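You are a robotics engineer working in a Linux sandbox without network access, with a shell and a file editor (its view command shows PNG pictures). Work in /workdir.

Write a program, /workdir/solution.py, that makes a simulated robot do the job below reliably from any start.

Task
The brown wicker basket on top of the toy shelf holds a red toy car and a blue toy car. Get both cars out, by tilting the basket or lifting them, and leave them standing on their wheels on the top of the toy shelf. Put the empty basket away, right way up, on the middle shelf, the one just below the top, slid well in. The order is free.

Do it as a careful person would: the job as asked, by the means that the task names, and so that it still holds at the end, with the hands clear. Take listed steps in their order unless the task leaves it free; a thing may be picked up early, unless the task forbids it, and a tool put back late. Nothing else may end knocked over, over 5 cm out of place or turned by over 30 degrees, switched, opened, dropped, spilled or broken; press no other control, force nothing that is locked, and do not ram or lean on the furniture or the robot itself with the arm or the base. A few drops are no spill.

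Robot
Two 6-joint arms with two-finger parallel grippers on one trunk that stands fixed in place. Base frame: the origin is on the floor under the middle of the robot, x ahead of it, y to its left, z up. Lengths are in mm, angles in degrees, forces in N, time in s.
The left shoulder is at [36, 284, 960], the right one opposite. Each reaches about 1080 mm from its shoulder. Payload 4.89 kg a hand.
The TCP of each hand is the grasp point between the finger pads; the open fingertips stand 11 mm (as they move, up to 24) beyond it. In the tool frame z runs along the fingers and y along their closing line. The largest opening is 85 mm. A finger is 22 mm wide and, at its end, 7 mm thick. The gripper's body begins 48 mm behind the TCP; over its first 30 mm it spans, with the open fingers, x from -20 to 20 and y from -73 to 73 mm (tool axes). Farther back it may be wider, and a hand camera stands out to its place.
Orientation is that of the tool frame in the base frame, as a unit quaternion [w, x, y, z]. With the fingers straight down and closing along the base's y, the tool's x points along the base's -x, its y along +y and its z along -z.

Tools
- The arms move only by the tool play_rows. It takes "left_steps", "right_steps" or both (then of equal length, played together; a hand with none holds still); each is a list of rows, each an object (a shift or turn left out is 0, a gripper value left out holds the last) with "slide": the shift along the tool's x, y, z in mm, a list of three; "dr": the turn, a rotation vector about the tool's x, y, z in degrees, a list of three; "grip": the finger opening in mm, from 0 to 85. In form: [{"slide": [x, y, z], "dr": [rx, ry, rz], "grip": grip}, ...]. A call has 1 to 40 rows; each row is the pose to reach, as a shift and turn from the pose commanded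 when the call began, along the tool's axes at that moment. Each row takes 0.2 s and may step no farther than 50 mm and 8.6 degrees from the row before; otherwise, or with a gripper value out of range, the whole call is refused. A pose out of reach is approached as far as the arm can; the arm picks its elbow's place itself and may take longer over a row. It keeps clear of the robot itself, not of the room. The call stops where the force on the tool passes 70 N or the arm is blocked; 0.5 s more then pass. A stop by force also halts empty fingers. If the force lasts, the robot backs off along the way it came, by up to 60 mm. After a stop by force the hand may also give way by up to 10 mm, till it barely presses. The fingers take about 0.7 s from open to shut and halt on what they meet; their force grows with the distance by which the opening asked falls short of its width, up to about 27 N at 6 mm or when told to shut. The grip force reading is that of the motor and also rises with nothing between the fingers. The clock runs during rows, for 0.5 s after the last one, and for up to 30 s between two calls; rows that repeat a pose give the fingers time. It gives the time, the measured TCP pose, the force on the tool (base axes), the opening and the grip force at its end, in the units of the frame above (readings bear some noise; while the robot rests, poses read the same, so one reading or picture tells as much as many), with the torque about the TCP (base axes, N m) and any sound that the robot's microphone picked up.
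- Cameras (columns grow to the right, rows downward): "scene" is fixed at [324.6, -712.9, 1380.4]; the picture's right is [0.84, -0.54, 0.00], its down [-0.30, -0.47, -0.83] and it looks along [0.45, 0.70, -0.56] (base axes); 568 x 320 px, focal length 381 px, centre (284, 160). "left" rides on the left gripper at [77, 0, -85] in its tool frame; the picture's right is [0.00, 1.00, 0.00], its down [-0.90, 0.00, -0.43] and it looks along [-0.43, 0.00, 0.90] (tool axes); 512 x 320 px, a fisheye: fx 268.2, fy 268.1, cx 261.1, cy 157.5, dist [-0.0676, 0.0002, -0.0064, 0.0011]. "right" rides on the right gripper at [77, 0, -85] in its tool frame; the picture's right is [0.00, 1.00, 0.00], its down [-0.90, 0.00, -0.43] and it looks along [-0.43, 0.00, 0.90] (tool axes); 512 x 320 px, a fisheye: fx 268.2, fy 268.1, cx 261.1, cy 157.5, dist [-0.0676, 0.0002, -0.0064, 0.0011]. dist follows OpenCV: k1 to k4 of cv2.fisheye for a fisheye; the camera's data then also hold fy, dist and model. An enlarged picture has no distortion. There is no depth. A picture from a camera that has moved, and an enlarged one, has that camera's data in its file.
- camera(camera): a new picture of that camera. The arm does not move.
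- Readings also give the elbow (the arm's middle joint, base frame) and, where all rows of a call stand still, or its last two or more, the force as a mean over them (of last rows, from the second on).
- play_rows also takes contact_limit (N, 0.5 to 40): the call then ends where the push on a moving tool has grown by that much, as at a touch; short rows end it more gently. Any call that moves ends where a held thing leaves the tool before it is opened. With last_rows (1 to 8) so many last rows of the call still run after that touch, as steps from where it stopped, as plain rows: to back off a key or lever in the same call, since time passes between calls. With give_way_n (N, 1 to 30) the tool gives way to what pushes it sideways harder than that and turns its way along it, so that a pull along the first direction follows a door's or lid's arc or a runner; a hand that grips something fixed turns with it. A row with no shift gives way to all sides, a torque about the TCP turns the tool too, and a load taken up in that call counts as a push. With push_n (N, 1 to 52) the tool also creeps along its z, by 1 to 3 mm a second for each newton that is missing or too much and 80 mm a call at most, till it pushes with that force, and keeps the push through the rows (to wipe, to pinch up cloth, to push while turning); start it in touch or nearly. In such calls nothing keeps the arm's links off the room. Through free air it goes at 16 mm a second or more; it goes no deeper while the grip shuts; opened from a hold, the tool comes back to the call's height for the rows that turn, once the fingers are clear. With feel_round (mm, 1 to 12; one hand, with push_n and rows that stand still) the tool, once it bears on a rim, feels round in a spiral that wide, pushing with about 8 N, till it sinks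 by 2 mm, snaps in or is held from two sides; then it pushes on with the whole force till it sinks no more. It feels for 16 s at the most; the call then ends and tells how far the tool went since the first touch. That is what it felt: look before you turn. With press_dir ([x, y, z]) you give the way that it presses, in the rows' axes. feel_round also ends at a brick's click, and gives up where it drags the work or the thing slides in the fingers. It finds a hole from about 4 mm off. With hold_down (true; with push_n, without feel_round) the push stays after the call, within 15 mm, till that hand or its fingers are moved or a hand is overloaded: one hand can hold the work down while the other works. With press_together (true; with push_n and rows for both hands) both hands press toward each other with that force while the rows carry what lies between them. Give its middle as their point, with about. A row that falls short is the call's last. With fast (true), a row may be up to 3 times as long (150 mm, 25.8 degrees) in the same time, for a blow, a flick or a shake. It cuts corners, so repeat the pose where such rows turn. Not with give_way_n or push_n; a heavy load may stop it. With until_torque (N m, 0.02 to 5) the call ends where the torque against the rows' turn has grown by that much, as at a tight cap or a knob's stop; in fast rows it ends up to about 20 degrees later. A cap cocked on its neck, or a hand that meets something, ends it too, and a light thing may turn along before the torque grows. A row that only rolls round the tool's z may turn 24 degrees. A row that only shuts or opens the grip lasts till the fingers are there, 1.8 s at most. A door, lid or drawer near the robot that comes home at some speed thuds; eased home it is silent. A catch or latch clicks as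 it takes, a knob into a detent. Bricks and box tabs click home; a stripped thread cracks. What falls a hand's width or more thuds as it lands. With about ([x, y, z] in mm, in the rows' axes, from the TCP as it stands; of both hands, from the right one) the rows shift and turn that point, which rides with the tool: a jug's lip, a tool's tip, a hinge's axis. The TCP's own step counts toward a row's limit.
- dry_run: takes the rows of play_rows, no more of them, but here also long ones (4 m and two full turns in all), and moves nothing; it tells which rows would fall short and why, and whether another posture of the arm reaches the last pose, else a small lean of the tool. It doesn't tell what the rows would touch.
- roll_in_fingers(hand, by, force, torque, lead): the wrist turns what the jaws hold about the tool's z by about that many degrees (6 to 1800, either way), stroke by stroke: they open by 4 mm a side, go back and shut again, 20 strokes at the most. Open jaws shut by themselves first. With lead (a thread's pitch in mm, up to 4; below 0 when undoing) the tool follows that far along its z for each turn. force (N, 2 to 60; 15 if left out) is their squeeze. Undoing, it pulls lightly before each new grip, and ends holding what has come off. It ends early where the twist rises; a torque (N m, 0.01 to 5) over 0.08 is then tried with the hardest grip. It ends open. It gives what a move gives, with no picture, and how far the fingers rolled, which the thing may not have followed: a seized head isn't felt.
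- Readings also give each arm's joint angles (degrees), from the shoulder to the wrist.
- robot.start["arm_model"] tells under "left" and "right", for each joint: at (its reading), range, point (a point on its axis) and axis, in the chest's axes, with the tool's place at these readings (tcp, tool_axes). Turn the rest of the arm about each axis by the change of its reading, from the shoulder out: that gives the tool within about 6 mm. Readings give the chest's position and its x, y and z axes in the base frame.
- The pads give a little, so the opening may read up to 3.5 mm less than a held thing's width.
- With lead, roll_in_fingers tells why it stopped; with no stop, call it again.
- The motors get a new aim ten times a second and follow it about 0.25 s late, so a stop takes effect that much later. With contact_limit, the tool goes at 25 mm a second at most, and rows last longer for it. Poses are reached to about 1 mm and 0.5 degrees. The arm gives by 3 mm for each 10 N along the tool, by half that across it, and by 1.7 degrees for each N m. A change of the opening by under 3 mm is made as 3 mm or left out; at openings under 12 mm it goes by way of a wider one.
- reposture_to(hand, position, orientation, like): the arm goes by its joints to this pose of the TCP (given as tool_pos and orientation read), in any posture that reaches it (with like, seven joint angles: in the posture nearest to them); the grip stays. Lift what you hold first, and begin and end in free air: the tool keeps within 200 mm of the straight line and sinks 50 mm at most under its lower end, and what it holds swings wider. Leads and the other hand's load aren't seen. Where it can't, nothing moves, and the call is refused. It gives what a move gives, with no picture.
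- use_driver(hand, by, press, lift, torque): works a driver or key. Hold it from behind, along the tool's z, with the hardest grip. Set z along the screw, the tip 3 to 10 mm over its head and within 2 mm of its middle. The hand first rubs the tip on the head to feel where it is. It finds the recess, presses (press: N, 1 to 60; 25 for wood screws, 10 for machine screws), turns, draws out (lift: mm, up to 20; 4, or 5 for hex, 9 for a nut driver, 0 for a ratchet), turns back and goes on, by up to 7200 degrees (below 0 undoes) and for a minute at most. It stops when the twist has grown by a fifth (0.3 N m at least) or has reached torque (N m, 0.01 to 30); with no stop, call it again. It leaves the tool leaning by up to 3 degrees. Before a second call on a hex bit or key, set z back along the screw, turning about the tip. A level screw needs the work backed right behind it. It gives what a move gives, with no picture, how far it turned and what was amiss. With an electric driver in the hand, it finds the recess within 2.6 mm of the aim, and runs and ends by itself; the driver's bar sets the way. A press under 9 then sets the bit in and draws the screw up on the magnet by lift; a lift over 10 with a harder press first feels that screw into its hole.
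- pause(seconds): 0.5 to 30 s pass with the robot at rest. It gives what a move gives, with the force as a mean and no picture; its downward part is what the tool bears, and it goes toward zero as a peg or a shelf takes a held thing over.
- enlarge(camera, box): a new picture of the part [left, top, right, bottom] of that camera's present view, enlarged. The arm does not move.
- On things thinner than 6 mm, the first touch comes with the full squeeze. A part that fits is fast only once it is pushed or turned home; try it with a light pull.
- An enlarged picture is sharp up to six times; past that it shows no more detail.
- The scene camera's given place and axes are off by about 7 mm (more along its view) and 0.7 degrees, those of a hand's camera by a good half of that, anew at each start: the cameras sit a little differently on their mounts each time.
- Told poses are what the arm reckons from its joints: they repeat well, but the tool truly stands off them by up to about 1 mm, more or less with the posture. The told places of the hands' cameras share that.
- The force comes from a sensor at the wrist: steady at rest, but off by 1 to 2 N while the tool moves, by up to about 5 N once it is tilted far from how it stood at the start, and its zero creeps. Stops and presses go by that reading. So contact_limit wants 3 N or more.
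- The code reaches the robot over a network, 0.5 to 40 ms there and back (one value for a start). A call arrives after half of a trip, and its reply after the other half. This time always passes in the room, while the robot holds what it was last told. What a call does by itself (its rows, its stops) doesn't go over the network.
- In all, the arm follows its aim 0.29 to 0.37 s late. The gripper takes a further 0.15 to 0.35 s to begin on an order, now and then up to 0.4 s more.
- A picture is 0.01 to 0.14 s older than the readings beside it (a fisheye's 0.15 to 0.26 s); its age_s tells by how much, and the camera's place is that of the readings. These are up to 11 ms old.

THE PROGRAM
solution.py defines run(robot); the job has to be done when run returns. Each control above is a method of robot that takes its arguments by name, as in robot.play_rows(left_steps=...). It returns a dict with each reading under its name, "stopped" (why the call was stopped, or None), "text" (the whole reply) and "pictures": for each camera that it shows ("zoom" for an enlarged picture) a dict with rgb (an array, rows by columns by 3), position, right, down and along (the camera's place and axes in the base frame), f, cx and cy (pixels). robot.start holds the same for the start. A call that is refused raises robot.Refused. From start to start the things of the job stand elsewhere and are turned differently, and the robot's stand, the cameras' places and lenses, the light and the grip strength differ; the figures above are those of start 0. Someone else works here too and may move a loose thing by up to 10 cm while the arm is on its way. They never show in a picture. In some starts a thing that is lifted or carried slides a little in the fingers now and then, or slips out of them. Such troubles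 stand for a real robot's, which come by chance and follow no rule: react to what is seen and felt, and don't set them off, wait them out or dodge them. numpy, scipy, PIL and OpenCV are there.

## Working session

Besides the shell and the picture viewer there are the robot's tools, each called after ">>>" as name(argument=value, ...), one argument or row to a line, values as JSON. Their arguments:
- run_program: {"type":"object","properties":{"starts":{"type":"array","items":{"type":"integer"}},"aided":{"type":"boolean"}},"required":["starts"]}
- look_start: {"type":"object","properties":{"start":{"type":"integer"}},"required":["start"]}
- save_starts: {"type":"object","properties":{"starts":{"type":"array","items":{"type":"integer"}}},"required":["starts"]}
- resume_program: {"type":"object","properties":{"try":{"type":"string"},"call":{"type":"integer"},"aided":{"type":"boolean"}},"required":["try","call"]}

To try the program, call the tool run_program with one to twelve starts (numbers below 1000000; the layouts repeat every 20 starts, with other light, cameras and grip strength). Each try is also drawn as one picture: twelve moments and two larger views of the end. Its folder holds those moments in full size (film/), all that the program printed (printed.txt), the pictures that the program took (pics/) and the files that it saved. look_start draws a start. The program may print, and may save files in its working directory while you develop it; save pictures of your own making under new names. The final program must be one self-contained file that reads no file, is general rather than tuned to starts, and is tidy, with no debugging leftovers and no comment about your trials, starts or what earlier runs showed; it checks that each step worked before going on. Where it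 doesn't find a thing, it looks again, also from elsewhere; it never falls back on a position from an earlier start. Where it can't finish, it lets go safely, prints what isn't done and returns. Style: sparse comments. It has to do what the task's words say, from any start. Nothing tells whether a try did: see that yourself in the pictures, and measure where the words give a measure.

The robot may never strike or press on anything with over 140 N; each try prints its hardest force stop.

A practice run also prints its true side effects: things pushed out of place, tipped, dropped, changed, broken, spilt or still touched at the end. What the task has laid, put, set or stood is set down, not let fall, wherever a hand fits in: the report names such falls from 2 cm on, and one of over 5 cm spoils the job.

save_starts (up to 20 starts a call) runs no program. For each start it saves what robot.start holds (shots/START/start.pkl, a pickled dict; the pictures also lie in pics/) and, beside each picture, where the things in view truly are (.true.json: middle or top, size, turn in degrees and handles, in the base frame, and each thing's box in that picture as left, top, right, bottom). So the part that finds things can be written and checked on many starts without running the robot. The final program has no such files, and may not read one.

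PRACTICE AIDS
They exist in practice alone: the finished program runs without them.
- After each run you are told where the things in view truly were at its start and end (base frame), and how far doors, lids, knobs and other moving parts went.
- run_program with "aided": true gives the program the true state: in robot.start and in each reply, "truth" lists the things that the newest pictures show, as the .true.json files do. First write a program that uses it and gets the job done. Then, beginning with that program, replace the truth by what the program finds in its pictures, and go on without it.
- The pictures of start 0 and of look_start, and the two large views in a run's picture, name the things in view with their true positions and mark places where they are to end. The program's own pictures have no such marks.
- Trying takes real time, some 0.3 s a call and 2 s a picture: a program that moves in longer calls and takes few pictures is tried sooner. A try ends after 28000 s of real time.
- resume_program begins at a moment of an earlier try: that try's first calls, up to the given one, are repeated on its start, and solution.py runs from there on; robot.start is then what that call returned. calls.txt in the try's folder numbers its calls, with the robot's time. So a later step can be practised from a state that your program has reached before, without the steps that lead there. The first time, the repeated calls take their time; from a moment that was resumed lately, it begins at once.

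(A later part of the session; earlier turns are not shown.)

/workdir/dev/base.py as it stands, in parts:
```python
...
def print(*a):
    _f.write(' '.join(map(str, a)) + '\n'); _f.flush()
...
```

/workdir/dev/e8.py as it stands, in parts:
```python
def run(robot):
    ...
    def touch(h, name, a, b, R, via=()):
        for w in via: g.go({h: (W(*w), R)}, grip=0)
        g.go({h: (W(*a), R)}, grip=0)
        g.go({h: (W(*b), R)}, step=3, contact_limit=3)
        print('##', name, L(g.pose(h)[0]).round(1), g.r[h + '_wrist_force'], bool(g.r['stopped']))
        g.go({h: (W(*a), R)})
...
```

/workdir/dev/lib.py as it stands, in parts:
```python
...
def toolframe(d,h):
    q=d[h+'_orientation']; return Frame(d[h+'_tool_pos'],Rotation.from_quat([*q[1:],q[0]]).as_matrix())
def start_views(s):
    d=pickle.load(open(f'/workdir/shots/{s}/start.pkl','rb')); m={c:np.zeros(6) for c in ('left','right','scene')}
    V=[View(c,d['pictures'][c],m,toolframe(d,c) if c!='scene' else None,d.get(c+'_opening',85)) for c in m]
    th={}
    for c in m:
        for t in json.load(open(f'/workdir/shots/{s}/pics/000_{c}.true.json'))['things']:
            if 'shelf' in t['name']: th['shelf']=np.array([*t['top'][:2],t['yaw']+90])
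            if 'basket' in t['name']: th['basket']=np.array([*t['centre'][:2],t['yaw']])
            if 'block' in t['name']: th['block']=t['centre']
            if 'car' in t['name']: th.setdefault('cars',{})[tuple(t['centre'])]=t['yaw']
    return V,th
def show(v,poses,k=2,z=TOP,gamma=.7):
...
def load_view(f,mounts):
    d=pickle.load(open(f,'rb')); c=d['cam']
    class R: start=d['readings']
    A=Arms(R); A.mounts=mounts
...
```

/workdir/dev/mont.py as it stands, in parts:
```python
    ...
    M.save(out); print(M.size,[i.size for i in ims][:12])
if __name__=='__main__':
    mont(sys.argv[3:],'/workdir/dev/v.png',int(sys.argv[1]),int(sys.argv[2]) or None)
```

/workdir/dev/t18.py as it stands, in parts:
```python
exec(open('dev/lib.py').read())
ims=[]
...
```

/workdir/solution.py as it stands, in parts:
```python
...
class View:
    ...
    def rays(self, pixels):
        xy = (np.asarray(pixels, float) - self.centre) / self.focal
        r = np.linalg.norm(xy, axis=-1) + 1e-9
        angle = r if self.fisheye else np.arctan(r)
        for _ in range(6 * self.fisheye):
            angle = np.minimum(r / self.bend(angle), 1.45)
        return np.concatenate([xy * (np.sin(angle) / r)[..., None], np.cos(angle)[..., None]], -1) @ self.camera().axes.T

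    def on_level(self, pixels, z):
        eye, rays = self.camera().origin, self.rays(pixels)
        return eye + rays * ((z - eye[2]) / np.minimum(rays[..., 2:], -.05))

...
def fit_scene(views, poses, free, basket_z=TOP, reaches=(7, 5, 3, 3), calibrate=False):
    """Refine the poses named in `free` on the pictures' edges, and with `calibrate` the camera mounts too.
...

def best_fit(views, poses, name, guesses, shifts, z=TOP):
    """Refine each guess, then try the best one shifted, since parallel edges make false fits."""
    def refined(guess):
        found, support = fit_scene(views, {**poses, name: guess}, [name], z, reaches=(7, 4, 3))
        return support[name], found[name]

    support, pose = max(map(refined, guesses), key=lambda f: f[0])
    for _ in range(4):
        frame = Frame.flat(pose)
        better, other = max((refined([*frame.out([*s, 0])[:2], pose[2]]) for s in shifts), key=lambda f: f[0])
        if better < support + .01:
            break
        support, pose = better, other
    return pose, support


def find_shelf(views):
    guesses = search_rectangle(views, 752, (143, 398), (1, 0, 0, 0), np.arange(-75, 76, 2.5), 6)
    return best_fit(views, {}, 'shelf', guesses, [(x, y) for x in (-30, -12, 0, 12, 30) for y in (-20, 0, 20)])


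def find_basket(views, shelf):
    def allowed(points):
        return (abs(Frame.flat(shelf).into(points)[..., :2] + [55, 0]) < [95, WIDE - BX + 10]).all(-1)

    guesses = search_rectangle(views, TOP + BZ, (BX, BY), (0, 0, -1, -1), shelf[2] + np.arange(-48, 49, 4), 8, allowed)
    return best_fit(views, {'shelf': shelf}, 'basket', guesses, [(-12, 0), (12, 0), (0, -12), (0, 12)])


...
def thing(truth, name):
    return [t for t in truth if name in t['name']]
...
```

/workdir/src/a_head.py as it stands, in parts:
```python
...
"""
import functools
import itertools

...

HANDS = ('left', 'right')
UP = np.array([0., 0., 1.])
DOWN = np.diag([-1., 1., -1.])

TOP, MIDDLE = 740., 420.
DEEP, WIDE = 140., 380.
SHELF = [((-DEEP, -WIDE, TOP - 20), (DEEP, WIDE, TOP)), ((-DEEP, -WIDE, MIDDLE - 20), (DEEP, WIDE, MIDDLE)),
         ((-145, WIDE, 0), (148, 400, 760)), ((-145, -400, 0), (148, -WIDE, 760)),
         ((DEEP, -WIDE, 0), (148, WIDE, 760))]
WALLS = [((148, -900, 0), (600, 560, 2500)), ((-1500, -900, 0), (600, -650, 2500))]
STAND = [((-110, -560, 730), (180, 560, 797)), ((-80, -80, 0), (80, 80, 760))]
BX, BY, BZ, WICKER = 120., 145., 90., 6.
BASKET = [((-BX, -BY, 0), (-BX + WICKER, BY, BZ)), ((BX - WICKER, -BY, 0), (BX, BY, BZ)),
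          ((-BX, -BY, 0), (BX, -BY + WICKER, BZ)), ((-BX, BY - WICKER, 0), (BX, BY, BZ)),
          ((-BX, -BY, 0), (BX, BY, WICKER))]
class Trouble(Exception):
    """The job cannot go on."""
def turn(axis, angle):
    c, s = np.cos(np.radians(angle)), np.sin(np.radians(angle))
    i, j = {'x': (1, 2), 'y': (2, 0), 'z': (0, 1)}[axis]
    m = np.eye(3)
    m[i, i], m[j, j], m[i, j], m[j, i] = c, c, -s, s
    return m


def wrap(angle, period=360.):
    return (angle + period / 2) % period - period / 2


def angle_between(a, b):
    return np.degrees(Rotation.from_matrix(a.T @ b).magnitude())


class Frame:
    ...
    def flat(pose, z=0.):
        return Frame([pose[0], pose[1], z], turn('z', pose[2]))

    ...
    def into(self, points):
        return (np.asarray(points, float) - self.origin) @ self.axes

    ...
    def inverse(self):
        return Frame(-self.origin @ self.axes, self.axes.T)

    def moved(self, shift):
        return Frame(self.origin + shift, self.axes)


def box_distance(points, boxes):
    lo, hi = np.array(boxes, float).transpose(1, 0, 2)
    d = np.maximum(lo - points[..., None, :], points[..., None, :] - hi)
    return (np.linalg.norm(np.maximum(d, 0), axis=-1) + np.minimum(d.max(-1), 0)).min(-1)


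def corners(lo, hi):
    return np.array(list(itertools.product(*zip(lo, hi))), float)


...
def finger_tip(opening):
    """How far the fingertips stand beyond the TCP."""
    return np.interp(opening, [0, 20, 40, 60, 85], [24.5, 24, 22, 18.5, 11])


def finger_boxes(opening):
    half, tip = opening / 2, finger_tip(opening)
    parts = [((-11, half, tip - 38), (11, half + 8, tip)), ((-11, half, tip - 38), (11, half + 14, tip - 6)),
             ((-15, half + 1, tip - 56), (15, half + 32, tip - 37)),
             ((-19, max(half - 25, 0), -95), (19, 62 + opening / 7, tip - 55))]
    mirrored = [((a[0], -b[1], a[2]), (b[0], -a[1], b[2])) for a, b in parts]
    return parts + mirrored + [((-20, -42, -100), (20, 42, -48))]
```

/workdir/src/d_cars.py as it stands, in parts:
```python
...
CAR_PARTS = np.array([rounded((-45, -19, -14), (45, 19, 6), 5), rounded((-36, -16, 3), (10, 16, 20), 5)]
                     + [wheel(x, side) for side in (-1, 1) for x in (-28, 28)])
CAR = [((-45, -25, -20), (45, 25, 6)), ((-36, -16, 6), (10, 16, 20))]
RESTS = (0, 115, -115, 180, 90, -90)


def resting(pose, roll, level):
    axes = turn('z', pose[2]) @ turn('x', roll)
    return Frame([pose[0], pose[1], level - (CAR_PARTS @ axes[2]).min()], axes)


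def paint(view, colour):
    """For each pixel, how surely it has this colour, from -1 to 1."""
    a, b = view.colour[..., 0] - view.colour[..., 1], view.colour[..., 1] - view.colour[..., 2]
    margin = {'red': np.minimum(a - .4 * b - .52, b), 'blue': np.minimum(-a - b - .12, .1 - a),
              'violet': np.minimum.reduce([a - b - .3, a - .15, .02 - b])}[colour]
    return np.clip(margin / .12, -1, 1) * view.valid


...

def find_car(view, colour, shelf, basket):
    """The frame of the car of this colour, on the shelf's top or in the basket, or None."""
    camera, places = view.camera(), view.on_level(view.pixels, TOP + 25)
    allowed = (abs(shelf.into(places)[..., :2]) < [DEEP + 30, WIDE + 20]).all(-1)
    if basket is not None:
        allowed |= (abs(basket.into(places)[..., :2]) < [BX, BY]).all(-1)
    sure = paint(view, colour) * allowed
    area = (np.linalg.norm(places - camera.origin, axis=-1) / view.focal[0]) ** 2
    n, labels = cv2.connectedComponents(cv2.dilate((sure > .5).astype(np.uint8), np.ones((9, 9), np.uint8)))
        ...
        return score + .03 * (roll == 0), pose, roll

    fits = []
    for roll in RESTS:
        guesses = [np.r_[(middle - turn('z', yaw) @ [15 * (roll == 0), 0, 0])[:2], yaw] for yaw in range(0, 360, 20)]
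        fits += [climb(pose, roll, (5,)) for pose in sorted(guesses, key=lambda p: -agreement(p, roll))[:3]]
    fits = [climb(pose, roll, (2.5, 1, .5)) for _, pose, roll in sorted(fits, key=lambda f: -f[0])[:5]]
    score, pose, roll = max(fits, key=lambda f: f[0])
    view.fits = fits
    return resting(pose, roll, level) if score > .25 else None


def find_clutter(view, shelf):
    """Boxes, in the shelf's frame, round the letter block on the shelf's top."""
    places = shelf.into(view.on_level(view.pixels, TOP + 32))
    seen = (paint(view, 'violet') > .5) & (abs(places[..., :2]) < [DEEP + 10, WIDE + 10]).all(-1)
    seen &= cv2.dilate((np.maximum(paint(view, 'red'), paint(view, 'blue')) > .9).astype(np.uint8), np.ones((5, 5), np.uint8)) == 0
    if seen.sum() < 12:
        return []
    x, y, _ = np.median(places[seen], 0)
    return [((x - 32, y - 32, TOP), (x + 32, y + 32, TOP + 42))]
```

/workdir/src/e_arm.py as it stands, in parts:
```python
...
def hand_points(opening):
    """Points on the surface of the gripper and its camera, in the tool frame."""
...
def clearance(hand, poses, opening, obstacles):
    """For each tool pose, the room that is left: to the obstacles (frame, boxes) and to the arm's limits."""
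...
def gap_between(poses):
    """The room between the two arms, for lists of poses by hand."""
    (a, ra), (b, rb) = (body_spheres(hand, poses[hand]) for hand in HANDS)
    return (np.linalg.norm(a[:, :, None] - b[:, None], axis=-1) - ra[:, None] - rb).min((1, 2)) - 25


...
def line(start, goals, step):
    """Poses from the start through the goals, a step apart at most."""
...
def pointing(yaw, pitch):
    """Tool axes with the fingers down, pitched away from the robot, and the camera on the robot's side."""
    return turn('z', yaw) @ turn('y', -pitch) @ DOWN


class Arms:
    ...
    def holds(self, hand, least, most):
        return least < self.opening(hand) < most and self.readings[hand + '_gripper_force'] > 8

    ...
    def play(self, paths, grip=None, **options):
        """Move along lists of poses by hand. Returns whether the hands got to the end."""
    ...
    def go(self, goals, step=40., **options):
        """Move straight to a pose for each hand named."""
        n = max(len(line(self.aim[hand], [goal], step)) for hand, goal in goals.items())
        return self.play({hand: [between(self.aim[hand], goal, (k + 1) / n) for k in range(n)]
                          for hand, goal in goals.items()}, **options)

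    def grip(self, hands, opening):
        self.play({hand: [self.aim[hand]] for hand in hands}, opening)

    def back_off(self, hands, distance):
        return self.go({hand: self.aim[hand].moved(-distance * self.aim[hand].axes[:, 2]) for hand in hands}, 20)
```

```bash
cd /workdir; python3 - <<'E'
p='/workdir/src/d_cars.py'; s=open(p).read()
s=s.replace("    view.fits = fits\n","")
s=s.replace('''    places = shelf.into(view.on_level(view.pixels, TOP + 32))
    seen = (paint(view, 'violet') > .5) & (abs(places[..., :2]) < [DEEP + 10, WIDE + 10]).all(-1)
''','''    places = shelf.into(view.on_level(view.pixels, TOP + 30))
    steep = view.rays(view.pixels)[..., 2] < -.7
    seen = (paint(view, 'violet') > .5) & (abs(places[..., :2]) < [DEEP + 10, WIDE + 10]).all(-1) & steep
''')
s+='''

def car_grasps(car, level):
    """Ways to take a car: cost, tool frame, the same in the car's frame once it is squeezed, width, opening, firmness."""
    up = car.axes[2]
    k = 1 if abs(up[1]) > abs(up[2]) else 2
    down = -np.sign(up[k]) * np.eye(3)[k]
    holds = [((-4, 0, 3), 2, 34, 10, level, True)] if k == 1 else [((0, 0, -8), 1, 38, 13, level, True)]
    if up[2] > .9:
        holds.append(((-13, 0, 13), 0, 46, 5, level + 24, False))
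    for (middle, axis, width, depth, floor, firm), way, pitch, roll, spare in itertools.product(
            holds, (1, -1), (0, 12, -12, 24, -24), (0, 9, -9, 18, -18), (26, 16)):
        closing = way * np.eye(3)[axis]
        axes = np.array([np.cross(closing, down), closing, down]).T @ turn('y', pitch)
        tool = car @ Frame(middle, axes @ turn('x', roll))
        reach = depth - finger_tip(width)
        lowest = min(tool.out(hand_points(opening) + reach * UP)[:, 2].min() for opening in (width, width + spare))
        short = max(floor + 4 - lowest, 0) / -tool.axes[2, 2]
        along = Frame((reach - short) * UP, np.eye(3))
        cost = .15 * abs(pitch) + .3 * abs(roll) + .3 * (26 - spare) + .3 * short + 20 * (not firm)
        if short < depth + 4:
            yield Grasp(cost, tool @ along, Frame(middle, axes) @ along, width, width + spare, firm)
'''
s=s.replace('''RESTS = (0, 115, -115, 180, 90, -90)
''','''RESTS = (0, 115, -115, 180, 90, -90)
Grasp = collections.namedtuple('Grasp', 'cost tool held width opening firm')
''')
open(p,'w').write(s)
p='/workdir/src/a_head.py'; s=open(p).read()
s=s.replace("import functools\n","import collections\nimport functools\n")
s=s.replace("HANDS = ('left', 'right')\n","HANDS = ('left', 'right')\nCOLOURS = ('red', 'blue')\n")
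s=s.replace('''        return Frame(self.origin + shift, self.axes)
''','''        return Frame(self.origin + shift, self.axes)

    def back(self, distance):
        return self.moved(-distance * self.axes[:, 2])

    def raised(self, z):
        return self.moved(UP * max(z - self.origin[2], 0))
''')
open(p,'w').write(s)
p='/workdir/src/e_arm.py'; s=open(p).read()
s=s.replace("self.aim[hand].moved(-distance * self.aim[hand].axes[:, 2])","self.aim[hand].back(distance)").replace("'_gripper_force'] > 8","'_gripper_force'] > 12")
open(p,'w').write(s)
E
cat > src/f_job.py <<'E'


class Scene:
    """What is known of the shelf and the things on it, and the free moves that it takes to know it."""

    def __init__(self, robot):
        self.arms = Arms(robot)
        self.poses, self.level, self.cars, self.clutter = {}, TOP, {}, []

    @property
    def shelf(self):
        return Frame.flat(self.poses['shelf'])

    @property
    def basket(self):
        return Frame.flat(self.poses['basket'], self.level) if 'basket' in self.poses else None

    def obstacles(self, *without):
        floor = 'floor' not in without
        things = {'shelf': (self.shelf, SHELF[1 - floor:] + WALLS + self.clutter), 'stand': (Frame.flat((0, 0, 0)), STAND),
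                  'basket': (self.basket, BASKET[:4 + floor]), **{colour: (car, CAR) for colour, car in self.cars.items()}}
        return [thing for name, thing in things.items() if name not in without and thing[0] is not None]

    def travel(self, hand, goal, opening=85):
        """Go through free air: straight, over the top or in front of the shelf."""
        def detour(pose, x, z):
            drawn = self.shelf.axes[:, 0] * min(x - self.shelf.into(pose.origin)[0], 0)
            return [pose.moved(drawn) if pose.origin[2] < TOP else pose.raised(z), pose.raised(z).moved(drawn)]

        start, other, routes = self.arms.aim[hand], HANDS[hand == 'left'], []
        for x, z in ((999, 0), (999, 900), (999, 980), (-230, 0), (-300, 0), (-230, 900), (-300, 900), (-230, 980)):
            corners_ = [p for p in detour(start, x, z) + detour(goal, x, z)[::-1]
                        if min(np.linalg.norm(p.origin - end.origin) for end in (start, goal)) > 1]
            path = line(start, corners_ + [goal], 36)
            room = np.minimum(clearance(hand, [start] + path, opening, self.obstacles()),
                              gap_between({hand: [start] + path, other: [self.arms.aim[other]]}))
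            routes.append((room.min() - min(room[0], room[-1], 18), room.min() - min(room[0], room[-1], 0), path))
            if routes[-1][0] > -1:
                break
        _, margin, path = max(routes, key=lambda route: route[0])
        if margin < -3:
            raise Trouble(f'no free way for the {hand} hand')
        if self.arms.play({hand: path}, opening):
            return
        if np.linalg.norm(self.arms.aim[hand].origin - goal.origin) > 30:
            raise Trouble(f'the {hand} hand was stopped on its way')

    def park(self, hand):
        goal = Frame((340, 330 if hand == 'left' else -330, 1080), DOWN)
        if np.linalg.norm(self.arms.aim[hand].origin - goal.origin) > 20:
            self.travel(hand, goal)

    def viewpoint(self, hand, x, y, distance=340):
        """A tool pose from which the hand's camera looks down at this place of the shelf's top, or None."""
        for tilt in (14, 21, 28, 35, 42):
            axes = pointing(self.shelf.yaw, tilt - 23)
            eye = self.shelf.out([x, y, TOP + 50] + distance * turn('y', -tilt) @ UP)
            pose = Frame(eye - axes @ [77, 0, -85], axes)
            if clearance(hand, [pose], 85, self.obstacles())[0] > 8:
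                return pose
        return None

    def look_down(self, x, y, hands=('right', 'left')):
        for hand in hands:
            pose = self.viewpoint(hand, x, y)
            if pose is not None:
                other = HANDS[hand == 'left']
                if gap_between({hand: [pose], other: [self.arms.aim[other]]})[0] < 40:
                    self.park(other)
                self.travel(hand, pose)
                return self.arms.view(hand)
        raise Trouble('no place to look at the shelf from')

    def survey(self):
        pictures = self.arms.readings['pictures']
        views = [self.arms.view(name, pictures[name]) for name in HANDS + ('scene',)]
        for x, pitch in ((430, 0), (380, 20), (0, 0)):
            fit_scene(views[:2], {}, [], reaches=(16, 12, 8, 4), calibrate=True)
            self.poses['shelf'], share = find_shelf(views)
            if share > .45:
                break
            if not x:
                raise Trouble('the shelf was not found')
            self.arms.go({hand: Frame((x, y, 1150), pointing(0, pitch)) for hand, y in zip(HANDS, (170, -250))})
            views = [self.arms.view(name) for name in HANDS + ('scene',)]
        close = [self.look_down(0, 210, ['left']), self.look_down(-20, -165, ['right'])]
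        views = views[:2] + close
        fit_scene(views, {}, [], reaches=(16, 12, 8, 4), calibrate=True)
        self.poses['shelf'], share = best_fit(views, {}, 'shelf', [self.poses['shelf']], (48, 100))
        if share < .4:
            raise Trouble('the shelf was not found')
        self.poses = fit_scene(views, self.poses, ['shelf'], calibrate=True)
        self.poses['basket'], share = find_basket(close, self.poses['shelf'])
        if share > .5:
            self.poses = fit_scene(views, self.poses, ['shelf', 'basket'], reaches=(4, 3, 3), calibrate=True)
        self.see_clutter(close[0])
        self.park('left')

    def see_clutter(self, view):
        self.clutter = find_clutter(view, self.shelf) or self.clutter

    def see_car(self, view, colour):
        car = find_car(view, colour, self.shelf, self.basket if self.level == TOP else None)
        if car is not None:
            self.cars[colour] = car
        return car

    def locate_basket(self):
        x, y, _ = self.shelf.into(self.basket.origin)
        for place in ((x, y), (x - 40, y + 80), (-40, -200), (-40, 100)):
            view = self.look_down(*place)
            pose, share = find_basket([view], self.poses['shelf'])
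            if share > .5:
                self.poses['basket'] = pose
                if np.linalg.norm(self.shelf.into(self.basket.origin)[:2] - place) > 60:
                    view = self.look_down(*self.shelf.into(self.basket.origin)[:2])
                    self.poses['basket'], _ = best_fit([view], self.poses, 'basket', [pose], (28, 28))
                return view
        raise Trouble('the basket was not found on the top of the shelf')

    def locate_car(self, colour, view=None):
        """Find a car and see it from nearly above."""
        places = [(-20, y) for y in (200, -200, 0)]
        if colour in self.cars:
            places.insert(0, self.shelf.into(self.cars[colour].origin)[:2])
        for _ in range(6):
            view = view or self.look_down(*places.pop(0))
            self.see_clutter(view)
            car = self.see_car(view, colour)
            if car is not None and abs(self.shelf.axes[:, 1] @ (car.origin - view.camera().origin)) < 160:
                return car
            if car is not None:
                places.insert(0, self.shelf.into(car.origin)[:2])
            if not places:
                break
            view = None
        self.cars.pop(colour, None)
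        raise Trouble(f'the {colour} car was not found')

    def in_basket(self, car):
        return self.level == TOP and (abs(self.basket.into(car.origin)[:2]) < [BX, BY]).all()


def changed(a, b, distance, angle):
    return np.linalg.norm(a.origin - b.origin) > distance or angle_between(a.axes, b.axes) > angle


class CarMover:
    def __init__(self, scene):
        self.scene, self.arms, self.stood = scene, scene.arms, set()

    def stands(self, colour):
        car = self.scene.cars.get(colour)
        return (colour in self.stood and car is not None and car.axes[2, 2] > .9 and not self.scene.in_basket(car)
                and (abs(self.scene.shelf.into(car.out(CAR_PARTS))[..., :2]) < [DEEP + 5, WIDE + 5]).all())

    def floor(self, car):
        return TOP + WICKER * self.scene.in_basket(car)

    def grasps(self, colour, hand):
        """The grasps for which this hand has room, the best first."""
        car, obstacles, rated = self.scene.cars[colour], self.scene.obstacles('floor', colour), []
        for grasp in sorted(car_grasps(car, self.floor(car)), key=lambda g: g.cost):
            if len(rated) > 7 and 12 - grasp.cost < rated[7][0]:
                break
            tool = grasp.tool
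            poses = [tool, tool.back(25), tool.back(50), tool.back(50).raised(900), tool.moved(45 * UP), tool.raised(900)]
            if clearance(hand, poses[::3], grasp.opening, [])[:].min() > 2:
                room = clearance(hand, poses, grasp.opening, obstacles).min()
                if room > 2:
                    rated = sorted(rated + [(min(room, 12) - grasp.cost, grasp)], key=lambda r: -r[0])
        return rated[:8]

    def spots(self, colour, grasp):
        """Where to set the car down, the best first. A car that lies tipped is set so that it rolls toward its wheels."""
        scene, car = self.scene, self.scene.cars[colour]
        roll = np.degrees(np.arctan2(car.axes[2, 1], car.axes[2, 2]))
        rolls = [0] if abs(roll) < 45 else [42 * np.sign(roll)] if abs(roll) < 150 else [132, -132]
        inside = scene.in_basket(car) and not grasp.firm
        if inside:
            places = scene.basket.out([(x, y, 0) for x in (-40, -20, 0, 20, 40) for y in range(-60, 61, 20)])
        else:
            places = scene.shelf.out([(x, y, 0) for x in range(-50, 51, 20) for y in range(-310, 311, 20)])
        places[:, 2] = TOP + 20
        space = np.min([box_distance(f.into(places), boxes) for f, boxes in scene.obstacles('floor', colour)], 0)
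        cost = .1 * np.linalg.norm(places - car.origin, axis=1) - np.minimum(space, 75)
        if not inside:
            cost += .4 * abs(scene.shelf.into(places)[:, 0] + 10)
        if not inside and scene.level == TOP:
            away = box_distance(scene.basket.into(places), [((-BX - 300, -BY, 0), (BX, BY, BZ))])
            last = any(self.stands(other) for other in COLOURS if other != colour)
            cost += .3 * abs(away - (110 if last else 210)) + 2 * np.maximum(105 - away, 0)
            space = np.minimum(space, away - 30)
        yaws = np.r_[car.yaw, scene.shelf.yaw + np.arange(0, 360, 30)]
        rated = [(c + .1 * abs(wrap(yaw - car.yaw)) + .15 * abs(wrap(yaw - scene.shelf.yaw, 180)) * (not inside), p, yaw, r)
                 for c, p, s in zip(cost, places, space) if s > 56 for yaw in yaws for r in rolls]
        return [resting((*p[:2], yaw), r, TOP + WICKER * inside) for _, p, yaw, r in sorted(rated, key=lambda r: r[0])[:600]]

    def choose_spot(self, colour, hand, grasp):
        spots = self.spots(colour, grasp)
        tools = [spot @ grasp.held for spot in spots]
        obstacles = self.scene.obstacles('floor', colour)
        if spots:
            reach = np.minimum(clearance(hand, tools, 85, []), clearance(hand, [t.raised(900) for t in tools], 85, []))
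            for k in np.flatnonzero(reach > 10)[:150]:
                poses = [tools[k], tools[k].back(50), tools[k].moved(50 * UP), tools[k].raised(900)]
                above_floor = tools[k].out(hand_points(grasp.width + 16))[:, 2].min() > self.floor(spots[k]) + 1
                if above_floor and clearance(hand, poses, grasp.width + 16, obstacles).min() > 10:
                    return spots[k]
        return None

    def plan(self, colours):
        """The best (colour, hand, grasp) for which there is also a place to set the car down."""
        for hands in (['right'], ['left']):
            options = [(score, colour, hand, grasp) for colour in colours for hand in hands for score, grasp in self.grasps(colour, hand)]
            for _, colour, hand, grasp in sorted(options, key=lambda o: -o[0]):
                if self.choose_spot(colour, hand, grasp) is not None:
                    return colour, hand, grasp
        raise Trouble('no way to take the ' + ' or the '.join(colours) + ' car')

    def take(self, colour, hand, grasp):
        """Go down in steps, looking after each, and shut the fingers only if the car is where it was."""
        scene, arms, car = self.scene, self.arms, self.scene.cars[colour]
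        hold, planned = car.inverse() @ grasp.tool, car
        scene.park(HANDS[hand == 'left'])
        scene.travel(hand, grasp.tool.back(50).raised(890), grasp.opening)
        for distance, slack in ((50, 9), (22, 7), (0, 5)):
            tool = (car @ hold).back(distance)
            free = arms.go({hand: tool}, 20, contact_limit=4)
            seen = scene.see_car(arms.view(hand), colour)
            if not free or seen is None or changed(seen, car, slack, 12) or changed(seen, planned, 10, 12):
                break
            car = seen
        else:
            arms.grip([hand], 0)
            if arms.holds(hand, grasp.width - 8, grasp.width + 14):
                return True
        self.let_go(hand, grasp.opening, max(50 - distance, 0))
        return False

    def let_go(self, hand, opening, distance):
        self.arms.grip([hand], opening)
        near = self.arms.aim[hand].back(distance)
        self.arms.play({hand: line(self.arms.aim[hand], [near, near.raised(890)], 25)})

    def carry_path(self, colour, hand, grasp, spot):
        """The lowest way to a pose over the spot on which the car and the hand pass everything."""
        start, end = self.arms.aim[hand], spot @ grasp.held
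        load, obstacles = grasp.held.into(CAR_PARTS.reshape(-1, 3)), self.scene.obstacles('floor', colour)
        bottom = min(pose.out(load)[:, 2].min() - pose.origin[2] for pose in (start, end))
        for height in (25, 72, BZ + 30):
            ends = [pose.raised(TOP + height - bottom) for pose in (start, end)]
            across = line(ends[0], ends[1:], 25)
            points = np.array([pose.out(load) for pose in ends[:1] + across])
            room = np.min([box_distance(f.into(points), boxes).min(1) for f, boxes in obstacles], 0)
            if room.min() > min(20, room[0] - 1) and clearance(hand, across, grasp.width, obstacles).min() > 2:
                break
        return line(start, ends[:1], 20) + across

    def put(self, colour, hand, grasp):
        scene, arms = self.scene, self.arms
        for _ in range(3):
            spot, clutter = self.choose_spot(colour, hand, grasp), scene.clutter
            if spot is None:
                break
            arms.play({hand: self.carry_path(colour, hand, grasp, spot)})
            if not arms.holds(hand, 20, 60):
                return False
            scene.see_clutter(arms.view(hand))
            tool = spot @ grasp.held
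            if changed(arms.aim[hand].raised(2000), tool.raised(2000), 15, 15):
                continue
            if not scene.clutter or scene.clutter == clutter or box_distance(scene.shelf.into(spot.origin), scene.clutter) > 50:
                break
        else:
            spot = None
        tool = (spot or scene.cars[colour]) @ grasp.held
        arms.go({hand: tool.raised(arms.aim[hand].origin[2])}, 25)
        if arms.aim[hand].origin[2] > tool.origin[2] + 45:
            arms.go({hand: tool.moved(45 * UP)}, 20)
        if arms.holds(hand, 20, 60):
            arms.go({hand: tool.moved(-8 * UP)}, 10, contact_limit=4)
        scene.cars[colour] = spot or scene.cars[colour]
        return arms.holds(hand, 20, 60) and spot is not None and spot.axes[2, 2] > .9

    def run(self):
        scene = self.scene
        for _ in range(14):
            left = [colour for colour in COLOURS if not self.stands(colour)]
            if not left:
                return
            view = scene.locate_basket() if scene.level == TOP else None
            for colour in left:
                scene.locate_car(colour, view)
            colour, hand, grasp = self.plan(left)
            if self.take(colour, hand, grasp):
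                self.stood.discard(colour)
                if self.put(colour, hand, grasp):
                    self.stood.add(colour)
                self.let_go(hand, grasp.width + 16, 50)
                scene.locate_car(colour, self.arms.view(hand))
        raise Trouble('the cars would not stay where they were put')


class BasketMover:
    """Carries the basket by its front and left walls to the edge of the middle shelf, then pushes it in."""
    SET_DOWN, LET_GO = -135, -95

    def __init__(self, scene):
        self.scene, self.arms = scene, scene.arms

    @staticmethod
    def holds(side):
        """Cost, tool frame in the basket's frame and length of the approach, for the ways to pinch a wall."""
        for lean, along, way in itertools.product((0, 15, 30, 45), (-70, -50, -30, 0), (1, -1)):
            c, s = np.cos(np.radians(lean)), np.sin(np.radians(lean))
            z = BZ - min(48 * c - 20 * s - 6, 34)
            if side == 'left' and way > 0:
                yield .15 * lean - .08 * along, Frame((along, BY - 3, z), turn('y', -lean) @ DOWN), 72 / c
            elif side == 'front':
                axes = turn('z', 90 * way) @ turn('y', -lean) @ DOWN
                yield .3 * lean - .05 * along, Frame((3 - BX, along * way, z), axes), 72 / c

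    def at(self, x, y, z):
        return self.scene.shelf @ Frame.flat((x, y, 0), z)

    def way(self, y):
        """The basket's poses from where it stands to over the edge of the middle shelf."""
        lifted = self.scene.basket.moved(30 * UP)
        out = lifted.moved(self.scene.shelf.axes[:, 0] * (-200 - self.scene.shelf.into(lifted.origin)[0]))
        return [lifted, out, self.at(-292, y, TOP + 30), self.at(-292, y, 600), self.at(-200, y, MIDDLE + 55),
                self.at(self.SET_DOWN, y, MIDDLE + 45)]

    def options(self, hand, side, y):
        basket, obstacles, rated = self.scene.basket, self.scene.obstacles('basket'), []
        way = line(basket, self.way(y) + [self.at(self.SET_DOWN, y, MIDDLE)], 60)
        last = self.at(self.LET_GO if side == 'front' else self.SET_DOWN, y, MIDDLE)
        for cost, hold, approach in self.holds(side):
            poses = [(basket @ hold).back(approach)] + [pose @ hold for pose in [basket] + way]
            ends = [last @ hold, (last @ hold).back(approach)]
            if clearance(hand, poses + ends, 40, []).min() > 3:
                fits = box_distance(np.concatenate([hold.back(d).out(hand_points(40)) for d in range(0, 80, 12)]), BASKET).min()
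                room = clearance(hand, poses + ends, 40, obstacles).min()
                if fits > 3 and room > 0:
                    rated.append((cost, room, hold, approach, poses))
        return rated

    def plan(self):
        """Where along the shelf the basket goes, and for each hand its hold and the length of its approach."""
        plans = []
        for y in (-110, -30, -170, 60):
            for a, b in itertools.product(self.options('left', 'left', y), self.options('right', 'front', y)):
                room = min(a[1], b[1], gap_between({'left': a[4], 'right': b[4]}).min())
                if room > 0:
                    plans.append((a[0] + b[0] - min(room, 25), y, {'left': a[2:4], 'right': b[2:4]}))
            if plans and y != -110:
                break
        for y, hand in itertools.product((-60, 60, -170), ('right', 'left')):
            if not plans:
                plans = [(cost - min(room, 25), y, {hand: (hold, approach)})
                         for cost, room, hold, approach, _ in self.options(hand, 'front', y) if abs(hold.origin[1]) < 1]
        if not plans:
            raise Trouble('no way to carry the basket')
        return min(plans, key=lambda plan: plan[0])[1:]

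    def holding(self, hands):
        return [hand for hand in hands if self.arms.holds(hand, 2.5, 12)]

    def take(self, holds):
        """Go down in steps, looking after each, and shut the fingers only if the basket is where it was."""
        scene, arms, planned = self.scene, self.arms, self.scene.basket
        for hand in set(HANDS) - set(holds):
            scene.park(hand)
        for hand in sorted(holds, reverse=True):
            scene.travel(hand, (planned @ holds[hand][0]).back(holds[hand][1]), 40)
        for part in (1, .5, 0):
            free = part == 1 or arms.go({hand: (scene.basket @ hold).back(approach * part)
                                         for hand, (hold, approach) in holds.items()}, 20, contact_limit=5)
            if not free:
                break
            if part:
                views = [arms.view(hand) for hand in holds]
                scene.poses['basket'], share = best_fit(views, scene.poses, 'basket', [scene.poses['basket']], (12, 12))
                if share < .3 or changed(scene.basket, planned, 12, 4):
                    break
        else:
            arms.grip(holds, 0)
            if len(self.holding(holds)) == len(holds):
                return True
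        self.let_go(holds, 1 - part)
        return False

    def let_go(self, holds, part=1):
        self.arms.grip(holds, 40)
        self.arms.go({hand: self.arms.aim[hand].back(approach * part) for hand, (_, approach) in holds.items()}, 20)

    def now(self, holds):
        hand = max(holds)
        return self.arms.aim[hand] @ holds[hand][0].inverse()

    def move(self, holds, goals, step=20, **options):
        path = line(self.now(holds), goals, step)
        return self.arms.play({hand: [pose @ hold for pose in path] for hand, (hold, _) in holds.items()}, **options)

    def carry(self, y, holds):
        """Returns whether the basket has left the top."""
        scene, way = self.scene, self.way(y)
        if not self.move(holds, way[:1], 10) or len(self.holding(holds)) < len(holds):
            self.move(holds, [scene.basket], 10, contact_limit=5)
            self.let_go(holds)
            return False
        for goal in way[1:]:
            for _ in range(3):
                if not self.holding(holds) or self.move(holds, [goal]):
                    break
        if not self.holding(holds):
            raise Trouble('the basket slipped out of the fingers')
        self.move(holds, [self.at(self.SET_DOWN, y, MIDDLE - 2)], 10, contact_limit=4)
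        front = {max(holds): holds[max(holds)]}
        scene.level, scene.poses['basket'] = MIDDLE, np.r_[self.now(holds).origin[:2], scene.shelf.yaw]
        if len(holds) > 1:
            self.let_go({'left': holds['left']})
        self.move(front, [self.now(front).moved(scene.shelf.axes[:, 0] * (self.LET_GO - self.SET_DOWN))], 10)
        scene.poses['basket'][:2] = self.now(front).origin[:2]
        self.let_go(front)
        return True

    def push_poses(self, hand):
        """Tool poses to look at the basket on the middle shelf from, to begin the push and to end it."""
        scene, rated = self.scene, []
        x, y, _ = scene.shelf.into(scene.basket.origin)
        for pitch in (35, 45, 55, 65):
            axes = pointing(0, pitch)
            tip = (hand_points(85) @ axes[0]).max()
            poses = [scene.shelf @ Frame(p, axes) for p in ((-270, y, MIDDLE + 190), (min(x - BX - tip - 25, -160), y, MIDDLE + 55),
                                                            (DEEP - 2 * BX - tip + 2, y, MIDDLE + 55))]
            rated.append((min(clearance(hand, line(poses[0], poses, 40), 85, scene.obstacles('basket')).min(), 20) - .1 * pitch, poses))
        return max(rated, key=lambda r: r[0])

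    def push(self):
        scene, arms = self.scene, self.arms
        hand = max(HANDS, key=lambda hand: self.push_poses(hand)[0] + 15 * (hand == 'right'))
        scene.park(HANDS[hand == 'left'])
        for attempt in range(4):
            scene.travel(hand, self.push_poses(hand)[1][0])
            views = [arms.view(hand)]
            pose, share = best_fit(views, scene.poses, 'basket', [scene.poses['basket']], (130, 110), MIDDLE)
            if share > .35:
                scene.poses['basket'] = pose
                outline = scene.shelf.into(scene.basket.out(corners((-BX, -BY, 0), (BX, BY, BZ))))
                if attempt and outline[:, 0].min() > 12 - DEEP:
                    return
            elif attempt > 1:
                break
            _, start, end = self.push_poses(hand)[1]
            scene.travel(hand, start)
            arms.go({hand: end}, 20, contact_limit=8)
            shift = scene.shelf.axes[:, 0] * (DEEP - BX + 2 - scene.shelf.into(scene.basket.origin)[0])
            scene.poses['basket'][:2] += (shift + scene.shelf.axes[:, 0] * (scene.shelf.axes[:, 0] @ (arms.aim[hand].origin - end.origin)))[:2]
            arms.go({hand: start}, 25)
        raise Trouble('the basket is not seen well in on the middle shelf')

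    def run(self):
        for _ in range(6):
            self.scene.locate_basket()
            y, holds = self.plan()
            if self.take(holds) and self.carry(y, holds):
                return self.push()
        raise Trouble('no firm hold on the basket')
E
cat > src/g_run.py <<'E'


def run(robot):
    scene = Scene(robot)
    cars = CarMover(scene)
    try:
        scene.survey()
        cars.run()
        BasketMover(scene).run()
        for colour in COLOURS:
            scene.locate_car(colour)
        cars.run()
        print('Done: both cars stand on the top, the basket is on the middle shelf.')
    except (Trouble, robot.Refused) as trouble:
        print(f'Not done: {trouble}.')
E
cat > dev/z_dev.py <<'E'


# ---- development logging
import pickle, time, traceback, sys
_log = None
def log(*a):
    _log.write(' '.join(map(str, a)) + '\n'); _log.flush()
np.set_printoptions(precision=1, suppress=True, linewidth=220)
_state = {'n': 0, 'scene': None, 'call': 0}
def _loc(p):
    sc = _state['scene']
    return np.round(sc.shelf.into(p) if sc and 'shelf' in sc.poses else np.array(p)).astype(int)
def _brief(T):
    sc = _state['scene']; y = sc.shelf.yaw if sc and 'shelf' in sc.poses else 0
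    return '; '.join(f"{t['name'].split()[-1]} {_loc(t['centre'])} {wrap(t['yaw'] - y - 90 * ('car' in t['name'])):.0f} t{t['tilt']:.0f}" for t in T or [] if 'tilt' in t and any(k in t['name'] for k in ('car', 'basket')))
class _Robot:
    def __init__(s, robot): s.r = robot; s.start = robot.start; s.Refused = robot.Refused
    def camera(s, camera):
        r = s.r.camera(camera=camera); _state['call'] += 1; A = _state['scene'].arms; sc = _state['scene']
        pickle.dump({'cam': camera, 'tag': sys._getframe(2).f_code.co_name, 'pic': r['pictures'][camera], 'truth': r.get('truth'), 'mounts': dict(A.mounts), 'poses': dict(sc.poses), 'level': sc.level,
                     'readings': {k: v for k, v in A.readings.items() if k not in ('pictures', 'truth', 'text')}}, open(f"v{_state['call']:03d}.pkl", 'wb'))
        log(f"{_state['call']:3d} cam {camera} #", _brief(r.get('truth')))
        return r
    def pause(s, **kw):
        _state['call'] += 1; log(f"{_state['call']:3d} pause"); return s.r.pause(**kw)
    def play_rows(s, **kw):
        r = s.r.play_rows(**kw); _state['call'] += 1
        who = [f.f_code.co_name for f in (sys._getframe(k) for k in (2, 3, 4))]
        who = next((w for w in who if w not in ('go', 'grip', 'move', 'back_off')), '') + ('/grip' if who[0] == 'grip' else '')
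        for h in HANDS:
            if h + '_steps' in kw:
                log(f"{_state['call']:3d} {who} {h[0]} t{r['t']:.0f}", _loc(r[h + '_tool_pos']), 'F', np.round(r[h + '_wrist_force']).astype(int), 'o', r[h + '_opening'], round(r[h + '_gripper_force']), (r['stopped'] or '')[:75])
        return r
def _wrap(owner, name, show):
    f = owner[name] if isinstance(owner, dict) else getattr(owner, name)
    def g(*a, **k):
        t = time.time(); r = f(*a, **k); log('     ', name, show(r, *a), f'({time.time() - t:.1f}s)'); return r
    owner.__setitem__(name, g) if isinstance(owner, dict) else setattr(owner, name, g)
def _fr(c):
    return None if c is None else f"{_loc(c.origin)} {wrap(c.yaw - _state['scene'].shelf.yaw):.0f} roll {np.degrees(np.arctan2(c.axes[2, 1], c.axes[2, 2])):.0f}"
def _eu(f): return np.round(Rotation.from_matrix(f.axes @ DOWN.T).as_euler('ZXY', degrees=True))
_wrap(globals(), 'find_car', lambda r, v, c, *a: f'{c} {_fr(r)}')
_wrap(globals(), 'best_fit', lambda r, v, p, n, *a: f'{n} {r[0] if n == "shelf" else _fr(Frame.flat(r[0]))} {r[1]:.2f}')
_wrap(CarMover, 'plan', lambda r, *a: f'{r[0]} {r[1]} cost {r[2].cost:.1f} o {r[2].opening} firm {r[2].firm} {_loc(r[2].tool.origin)} {_eu(_state["scene"].shelf.inverse() @ r[2].tool)}')
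_wrap(CarMover, 'choose_spot', lambda r, *a: _fr(r))
_wrap(BasketMover, 'plan', lambda r, *a: f'{r[0]} ' + str({h: (v[0].origin, _eu(v[0])) for h, v in r[1].items()}).replace('array', ''))
_init = Scene.__init__
def _new(s, robot): _init(s, robot); _state['scene'] = s
Scene.__init__ = _new
_run = run
def run(robot):
    global _log
    _log = open('log.txt', 'w')
    pickle.dump(dict(robot.start), open('start.pkl', 'wb'))
    try: _run(_Robot(robot))
    except Exception: log(traceback.format_exc()); raise
    if 'truth' in robot.start:
        T = [t for c in ('scene', 'right', 'left') for t in robot.camera(camera=c)['truth']]
        log('END', _brief(list({str(t): t for t in T}.values())))
E
cat > dev/mk.sh <<'E'
#!/bin/bash
cd /workdir; cat src/[a-y]_*.py ${@} > solution.py; python3 -m pyflakes solution.py 2>/dev/null; python3 -c "exec(open('solution.py').read())"
E
chmod +x dev/mk.sh; dev/mk.sh dev/z_dev.py
cat > dev/t19.py <<'E'
exec(open('dev/lib.py').read())
def eu(f): return np.round(Rotation.from_matrix(f.axes @ DOWN.T).as_euler('ZXY', degrees=True))
def mkscene(s):
    d=pickle.load(open(f'/workdir/shots/{s}/start.pkl','rb'))
    class R: start=d
    sc=Scene(R); V,th=start_views(s); sc.poses={k:th[k] for k in('shelf','basket')}
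    x,y,_=sc.shelf.into(th['block']); sc.clutter=[((x-32,y-32,TOP),(x+32,y+32,TOP+42))]
    for c,yy in (('red',60),('blue',-60)): sc.cars[c]=resting([*sc.basket.out([0,yy,0])[:2],sc.shelf.yaw+180],0,746)
    return sc
if __name__=='__main__':
  for s in range(20):
    t=time.time(); sc=mkscene(s); cm=CarMover(sc); out=[s,sc.poses['shelf'],sc.shelf.into(sc.basket.origin)[:2]]
    left=list(COLOURS)
    while left:
        c,h,g=cm.plan(left); sp=cm.choose_spot(c,h,g); sc.cars[c]=sp; cm.stood.add(c); left.remove(c)
        out+=[c[0],h[0],g.opening,eu(sc.shelf.inverse()@g.tool),sc.shelf.into(sp.origin)[:2],round(sp.yaw-sc.shelf.yaw)]
    bm=BasketMover(sc); y,H=bm.plan(); out+=['|',y,*[(h[0],v[0].origin,eu(v[0])) for h,v in H.items()]]
    sc.level=MIDDLE; sc.poses['basket']=np.r_[sc.shelf.out([-95,y,0])[:2],sc.shelf.yaw]; r,P=bm.push_poses('right'); out+=['push %.0f'%r,eu(sc.shelf.inverse()@P[0])[2]]
    print(*[str(o).replace('array','').replace('. ',' ').replace('.,',',').replace('  ',' ') for o in out],round(time.time()-t,1))
E
python3 dev/t19.py
```

```text
Traceback (most recent call last):
  File "/workdir/dev/t19.py", line 17, in <module>
    bm=BasketMover(sc); y,H=bm.plan(); out+=['|',y,*[(h[0],v[0].origin,eu(v[0])) for h,v in H.items()]]
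                            ~~~~~~~^^
  File "/workdir/src/f_job.py", line 363, in plan
    raise Trouble('no way to carry the basket')
Trouble: no way to carry the basket
```

```bash
cd /workdir; cat > dev/t20.py <<'E'
__name__='x'; exec(open('dev/t19.py').read())
for s in (0,2):
  sc=mkscene(s); sc.cars={}; bm=BasketMover(sc); y=-110
  for hand,side in (('left','left'),('right','front')):
    way=line(sc.basket,bm.way(y)+[bm.at(-135,y,MIDDLE)],90); last=bm.at(-95 if side=='front' else -135,y,MIDDLE)
    for cost,hold,ap in bm.holds(side):
        if abs(hold.origin[0 if side=='left' else 1]) not in (50,): continue
        poses=[(sc.basket@hold).back(ap)]+[p@hold for p in [sc.basket]+way]+[last@hold,(last@hold).back(ap)]
        fits=box_distance(np.concatenate([hold.back(d).out(hand_points(40)) for d in range(0,80,12)]),BASKET).min()
        print(s,hand,hold.origin,eu(hold),'%.0f'%fits,clearance(hand,poses,40,[]).min().round(),clearance(hand,poses,40,sc.obstacles('basket')).round().astype(int))
E
python3 dev/t20.py
```

```text
0 left [-50. 142.  56.] [-0.  0.  0.] -1 98.0 [ 93  34  64  70 118 148 136 145 107  36 -29 -39 -60 -60 -12]
0 left [-50. 142.  56.] [ -0.   0. -15.] -3 98.0 [104  32  62  71 116 143 130 138 126  51 -20 -53 -69 -69 -26]
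0 left [-50.  142.   64.4] [ -0.   0. -30.] -3 92.0 [112  40  70  79 121 123 121 123 122  82  24 -32 -23 -23   7]
0 left [-50.  142.   76.2] [ -0.   0. -45.] -3 77.0 [92 53 83 88 91 92 92 92 92 92 67 13 21 21 73]
0 right [-117.  -50.   56.] [90.  0.  0.] -1 107.0 [106  35  64 100 138 123 107 107 107 121 120  54  50  10  17]
0 right [-117.   50.   56.] [-90.   0.   0.] -1 126.0 [106  35  64 100 150 150 150 150 150 150 120  54  50  10  17]
0 right [-117.  -50.   56.] [ 90.   0. -15.] -3 73.0 [ 73  33  62  99 119 105  89  89  89 102 114  54  50  10  17]
0 right [-117.   50.   56.] [-90.   0. -15.] -3 121.0 [104  33  62  99 145 145 146 146 146 146 119  54  50  10  17]
0 right [-117.   -50.    64.4] [ 90.   0. -30.] -3 21.0 [ 21  40  54 104  94  81  67  67  67  79  90  52  50  10  15]
0 right [-117.    50.    64.4] [-90.   0. -30.] -3 111.0 [112  40  70 104 129 130 132 132 132 131 118  52  50  10  15]
0 right [-117.   -50.    76.2] [ 90.   0. -45.] -3 -39.0 [-39  18  14  68  65  53  42  42  42  52  61  46  34   4 -25]
0 right [-117.    50.    76.2] [-90.   0. -45.] -3 93.0 [ 94  53  83  99 101 103 106 106 106 104 102  50  55  18  12]Traceback (most recent call last):
  File "/workdir/dev/t20.py", line 3, in <module>
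    sc=mkscene(s); sc.cars={}; bm=BasketMover(sc); y=-110
  File "<string>", line 7, in mkscene
KeyError: 'block'
```

```bash
cd /workdir; sed -i 's/max(half - 25, 0)/max(half - 8, 7)/' src/a_head.py; sed -i "s/x,y,_=sc.shelf.into(th\['block'\])/x,y,_=sc.shelf.into(th['block']) if 'block' in th else (81,250,0)/" dev/t19.py; python3 dev/t19.py
```

```text
0 [831 53 45.] [-57.3 -89.8] r r 64 [180 -9  0.] [-10 210.] -210 b l 72 [90 0 24.] [ -57.3 -149.8] -180 | -110 ('l', ([-50 , 142 , 76.2]), ([ -0,  0, -45.])) ('r', ([-117, -30,  56.]), ([ 90,  0, -15.])) push 16 -35.0 1.6
1 [760 -18 45.] [-40.3 -89.8] r r 64 [180 -9  0.] [-10 210.] -210 b r 64 [180  9  0.] [-50 310.] -210 | -60 ('r', ([-117,  0,  56.]), ([90, 0, 0.])) push 16 -35.0 3.1
2 [725  0  0.] [-34 -90.] r r 64 [180 -9  0.] [-10 170.] 180 b r 64 [178  9 12.] [-50 270.] 180 | -110 ('l', ([-30, 142, 56.]), ([ -0,  0, -15.])) ('r', ([-117, -30,  56.]), ([90, 0, 0.])) push -11 -55.0 1.8
3 [ 725 -100  0.] [ -5 -126.] r r 64 [-0 9 -0.] [-10 210.] 180 b r 64 [-0 -9 0.] [-10 110.] 180 | -110 ('l', ([-30, 142, 56.]), ([ -0,  0, -15.])) ('r', ([-117, -30,  56.]), ([90, 0, 0.])) push -11 -55.0 1.8
4 [725  0  0.] [ -5 -234.] r r 64 [-0 9 -0.] [-10 110.] 180 b r 64 [-0 -9 0.] [-10 10.] 180 | -110 ('l', ([-30, 142, 56.]), ([ -0,  0, -15.])) ('r', ([-117, -30,  56.]), ([90, 0, 0.])) push -11 -55.0 1.9
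5 [725 -50  0.] [ -5 -166.] r r 64 [-0 9 -0.] [-10 170.] 180 b r 64 [-0 -9 0.] [-10 70.] 180 | -110 ('l', ([-30, 142, 56.]), ([ -0,  0, -15.])) ('r', ([-117, -30,  56.]), ([90, 0, 0.])) push -11 -55.0 1.9
6 [725 -50  0.] [ -5 -226.] r r 64 [-0 9 -0.] [-10 110.] 180 b r 64 [-0 -9 0.] [-10 10.] 180 | -110 ('l', ([-30, 142, 56.]), ([ -0,  0, -15.])) ('r', ([-117, -30,  56.]), ([90, 0, 0.])) push -11 -55.0 1.9
7 [725 -50  0.] [ -5 -179.] r r 64 [-0 9 -0.] [-10 150.] 180 b r 64 [-0 -9 0.] [50 70.] 180 | -110 ('l', ([-30, 142, 56.]), ([ -0,  0, -15.])) ('r', ([-117, -30,  56.]), ([90, 0, 0.])) push -11 -55.0 1.8
8 [725 -50  0.] [ -5 -169.] r r 64 [-0 9 -0.] [-10 170.] 180 b r 64 [-0 -9 0.] [-10 70.] 180 | -110 ('l', ([-30, 142, 56.]), ([ -0,  0, -15.])) ('r', ([-117, -30,  56.]), ([90, 0, 0.])) push -11 -55.0 1.9
9 [725 -50  0.] [ -5 -155.] r r 64 [-0 9 -0.] [-10 190.] 180 b r 64 [-0 -9 0.] [-10 90.] 180 | -110 ('l', ([-30, 142, 56.]), ([ -0,  0, -15.])) ('r', ([-117, -30,  56.]), ([90, 0, 0.])) push -11 -55.0 1.9
10 [725 -50  0.] [ -5 -208.] r r 64 [-0 9 -0.] [-10 130.] 180 b r 64 [-0 -9 0.] [-10 30.] 180 | -110 ('l', ([-30, 142, 56.]), ([ -0,  0, -15.])) ('r', ([-117, -30,  56.]), ([90, 0, 0.])) push -11 -55.0 1.9
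11 [831 53 45.] [-44.5 -89.8] r r 64 [180 -9  0.] [-10 210.] -210 b r 64 [178  9 12.] [-50 310.] -210 | -110 ('l', ([-50 , 142 , 76.2]), ([ -0,  0, -45.])) ('r', ([-117, -30,  56.]), ([ 90,  0, -15.])) push 16 -35.0 1.6
12 [725  0  0.] [ -5 -166.] r r 64 [-0 9 -0.] [-10 170.] 180 b r 64 [-0 -9 0.] [-10 70.] 180 | -110 ('l', ([-30, 142, 56.]), ([ -0,  0, -15.])) ('r', ([-117, -30,  56.]), ([90, 0, 0.])) push -11 -55.0 2.0
13 [725 -50  0.] [ -5 -209.] r r 64 [-0 9 -0.] [-10 130.] 180 b r 64 [-0 -9 0.] [-10 30.] 180 | -110 ('l', ([-30, 142, 56.]), ([ -0,  0, -15.])) ('r', ([-117, -30,  56.]), ([90, 0, 0.])) push -11 -55.0 1.9
14 [ 725 -100  0.] [ -5 -138.] r r 64 [-0 9 -0.] [-10 190.] 180 b r 64 [-0 -9 0.] [ 50 110.] 180 | -110 ('l', ([-30, 142, 56.]), ([ -0,  0, -15.])) ('r', ([-117, -30,  56.]), ([90, 0, 0.])) push -11 -55.0 1.8
15 [725 -50  0.] [ -5 -211.] r r 64 [-0 9 -0.] [-10 130.] 180 b r 64 [-0 -9 0.] [-10 30.] 180 | -110 ('l', ([-30, 142, 56.]), ([ -0,  0, -15.])) ('r', ([-117, -30,  56.]), ([90, 0, 0.])) push -11 -55.0 2.0
16 [831 53 45.] [-54.4 -89.8] r r 64 [180 -9  0.] [-10 210.] -210 b l 72 [90 0 24.] [ -54.4 -149.8] -180 | -110 ('l', ([-50 , 142 , 76.2]), ([ -0,  0, -45.])) ('r', ([-117, -30,  56.]), ([ 90,  0, -15.])) push 16 -35.0 1.8
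17 [725 -50  0.] [ -5 -215.] r r 64 [-0 9 -0.] [-10 130.] 180 b r 64 [-0 -9 0.] [-10 30.] 180 | -110 ('l', ([-30, 142, 56.]), ([ -0,  0, -15.])) ('r', ([-117, -30,  56.]), ([90, 0, 0.])) push -11 -55.0 2.2
18 [831 53 45.] [-54.4 -89.8] r r 64 [180 -9  0.] [-10 210.] -210 b l 72 [90 0 24.] [ -54.4 -149.8] -180 | -110 ('l', ([-50 , 142 , 76.2]), ([ -0,  0, -45.])) ('r', ([-117, -30,  56.]), ([ 90,  0, -15.])) push 16 -35.0 1.8
19 [725 -50  0.] [ -5 -215.] r r 64 [-0 9 -0.] [-10 130.] 180 b r 64 [-0 -9 0.] [-10 30.] 180 | -110 ('l', ([-30, 142, 56.]), ([ -0,  0, -15.])) ('r', ([-117, -30,  56.]), ([90, 0, 0.])) push -11 -55.0 2.1
```

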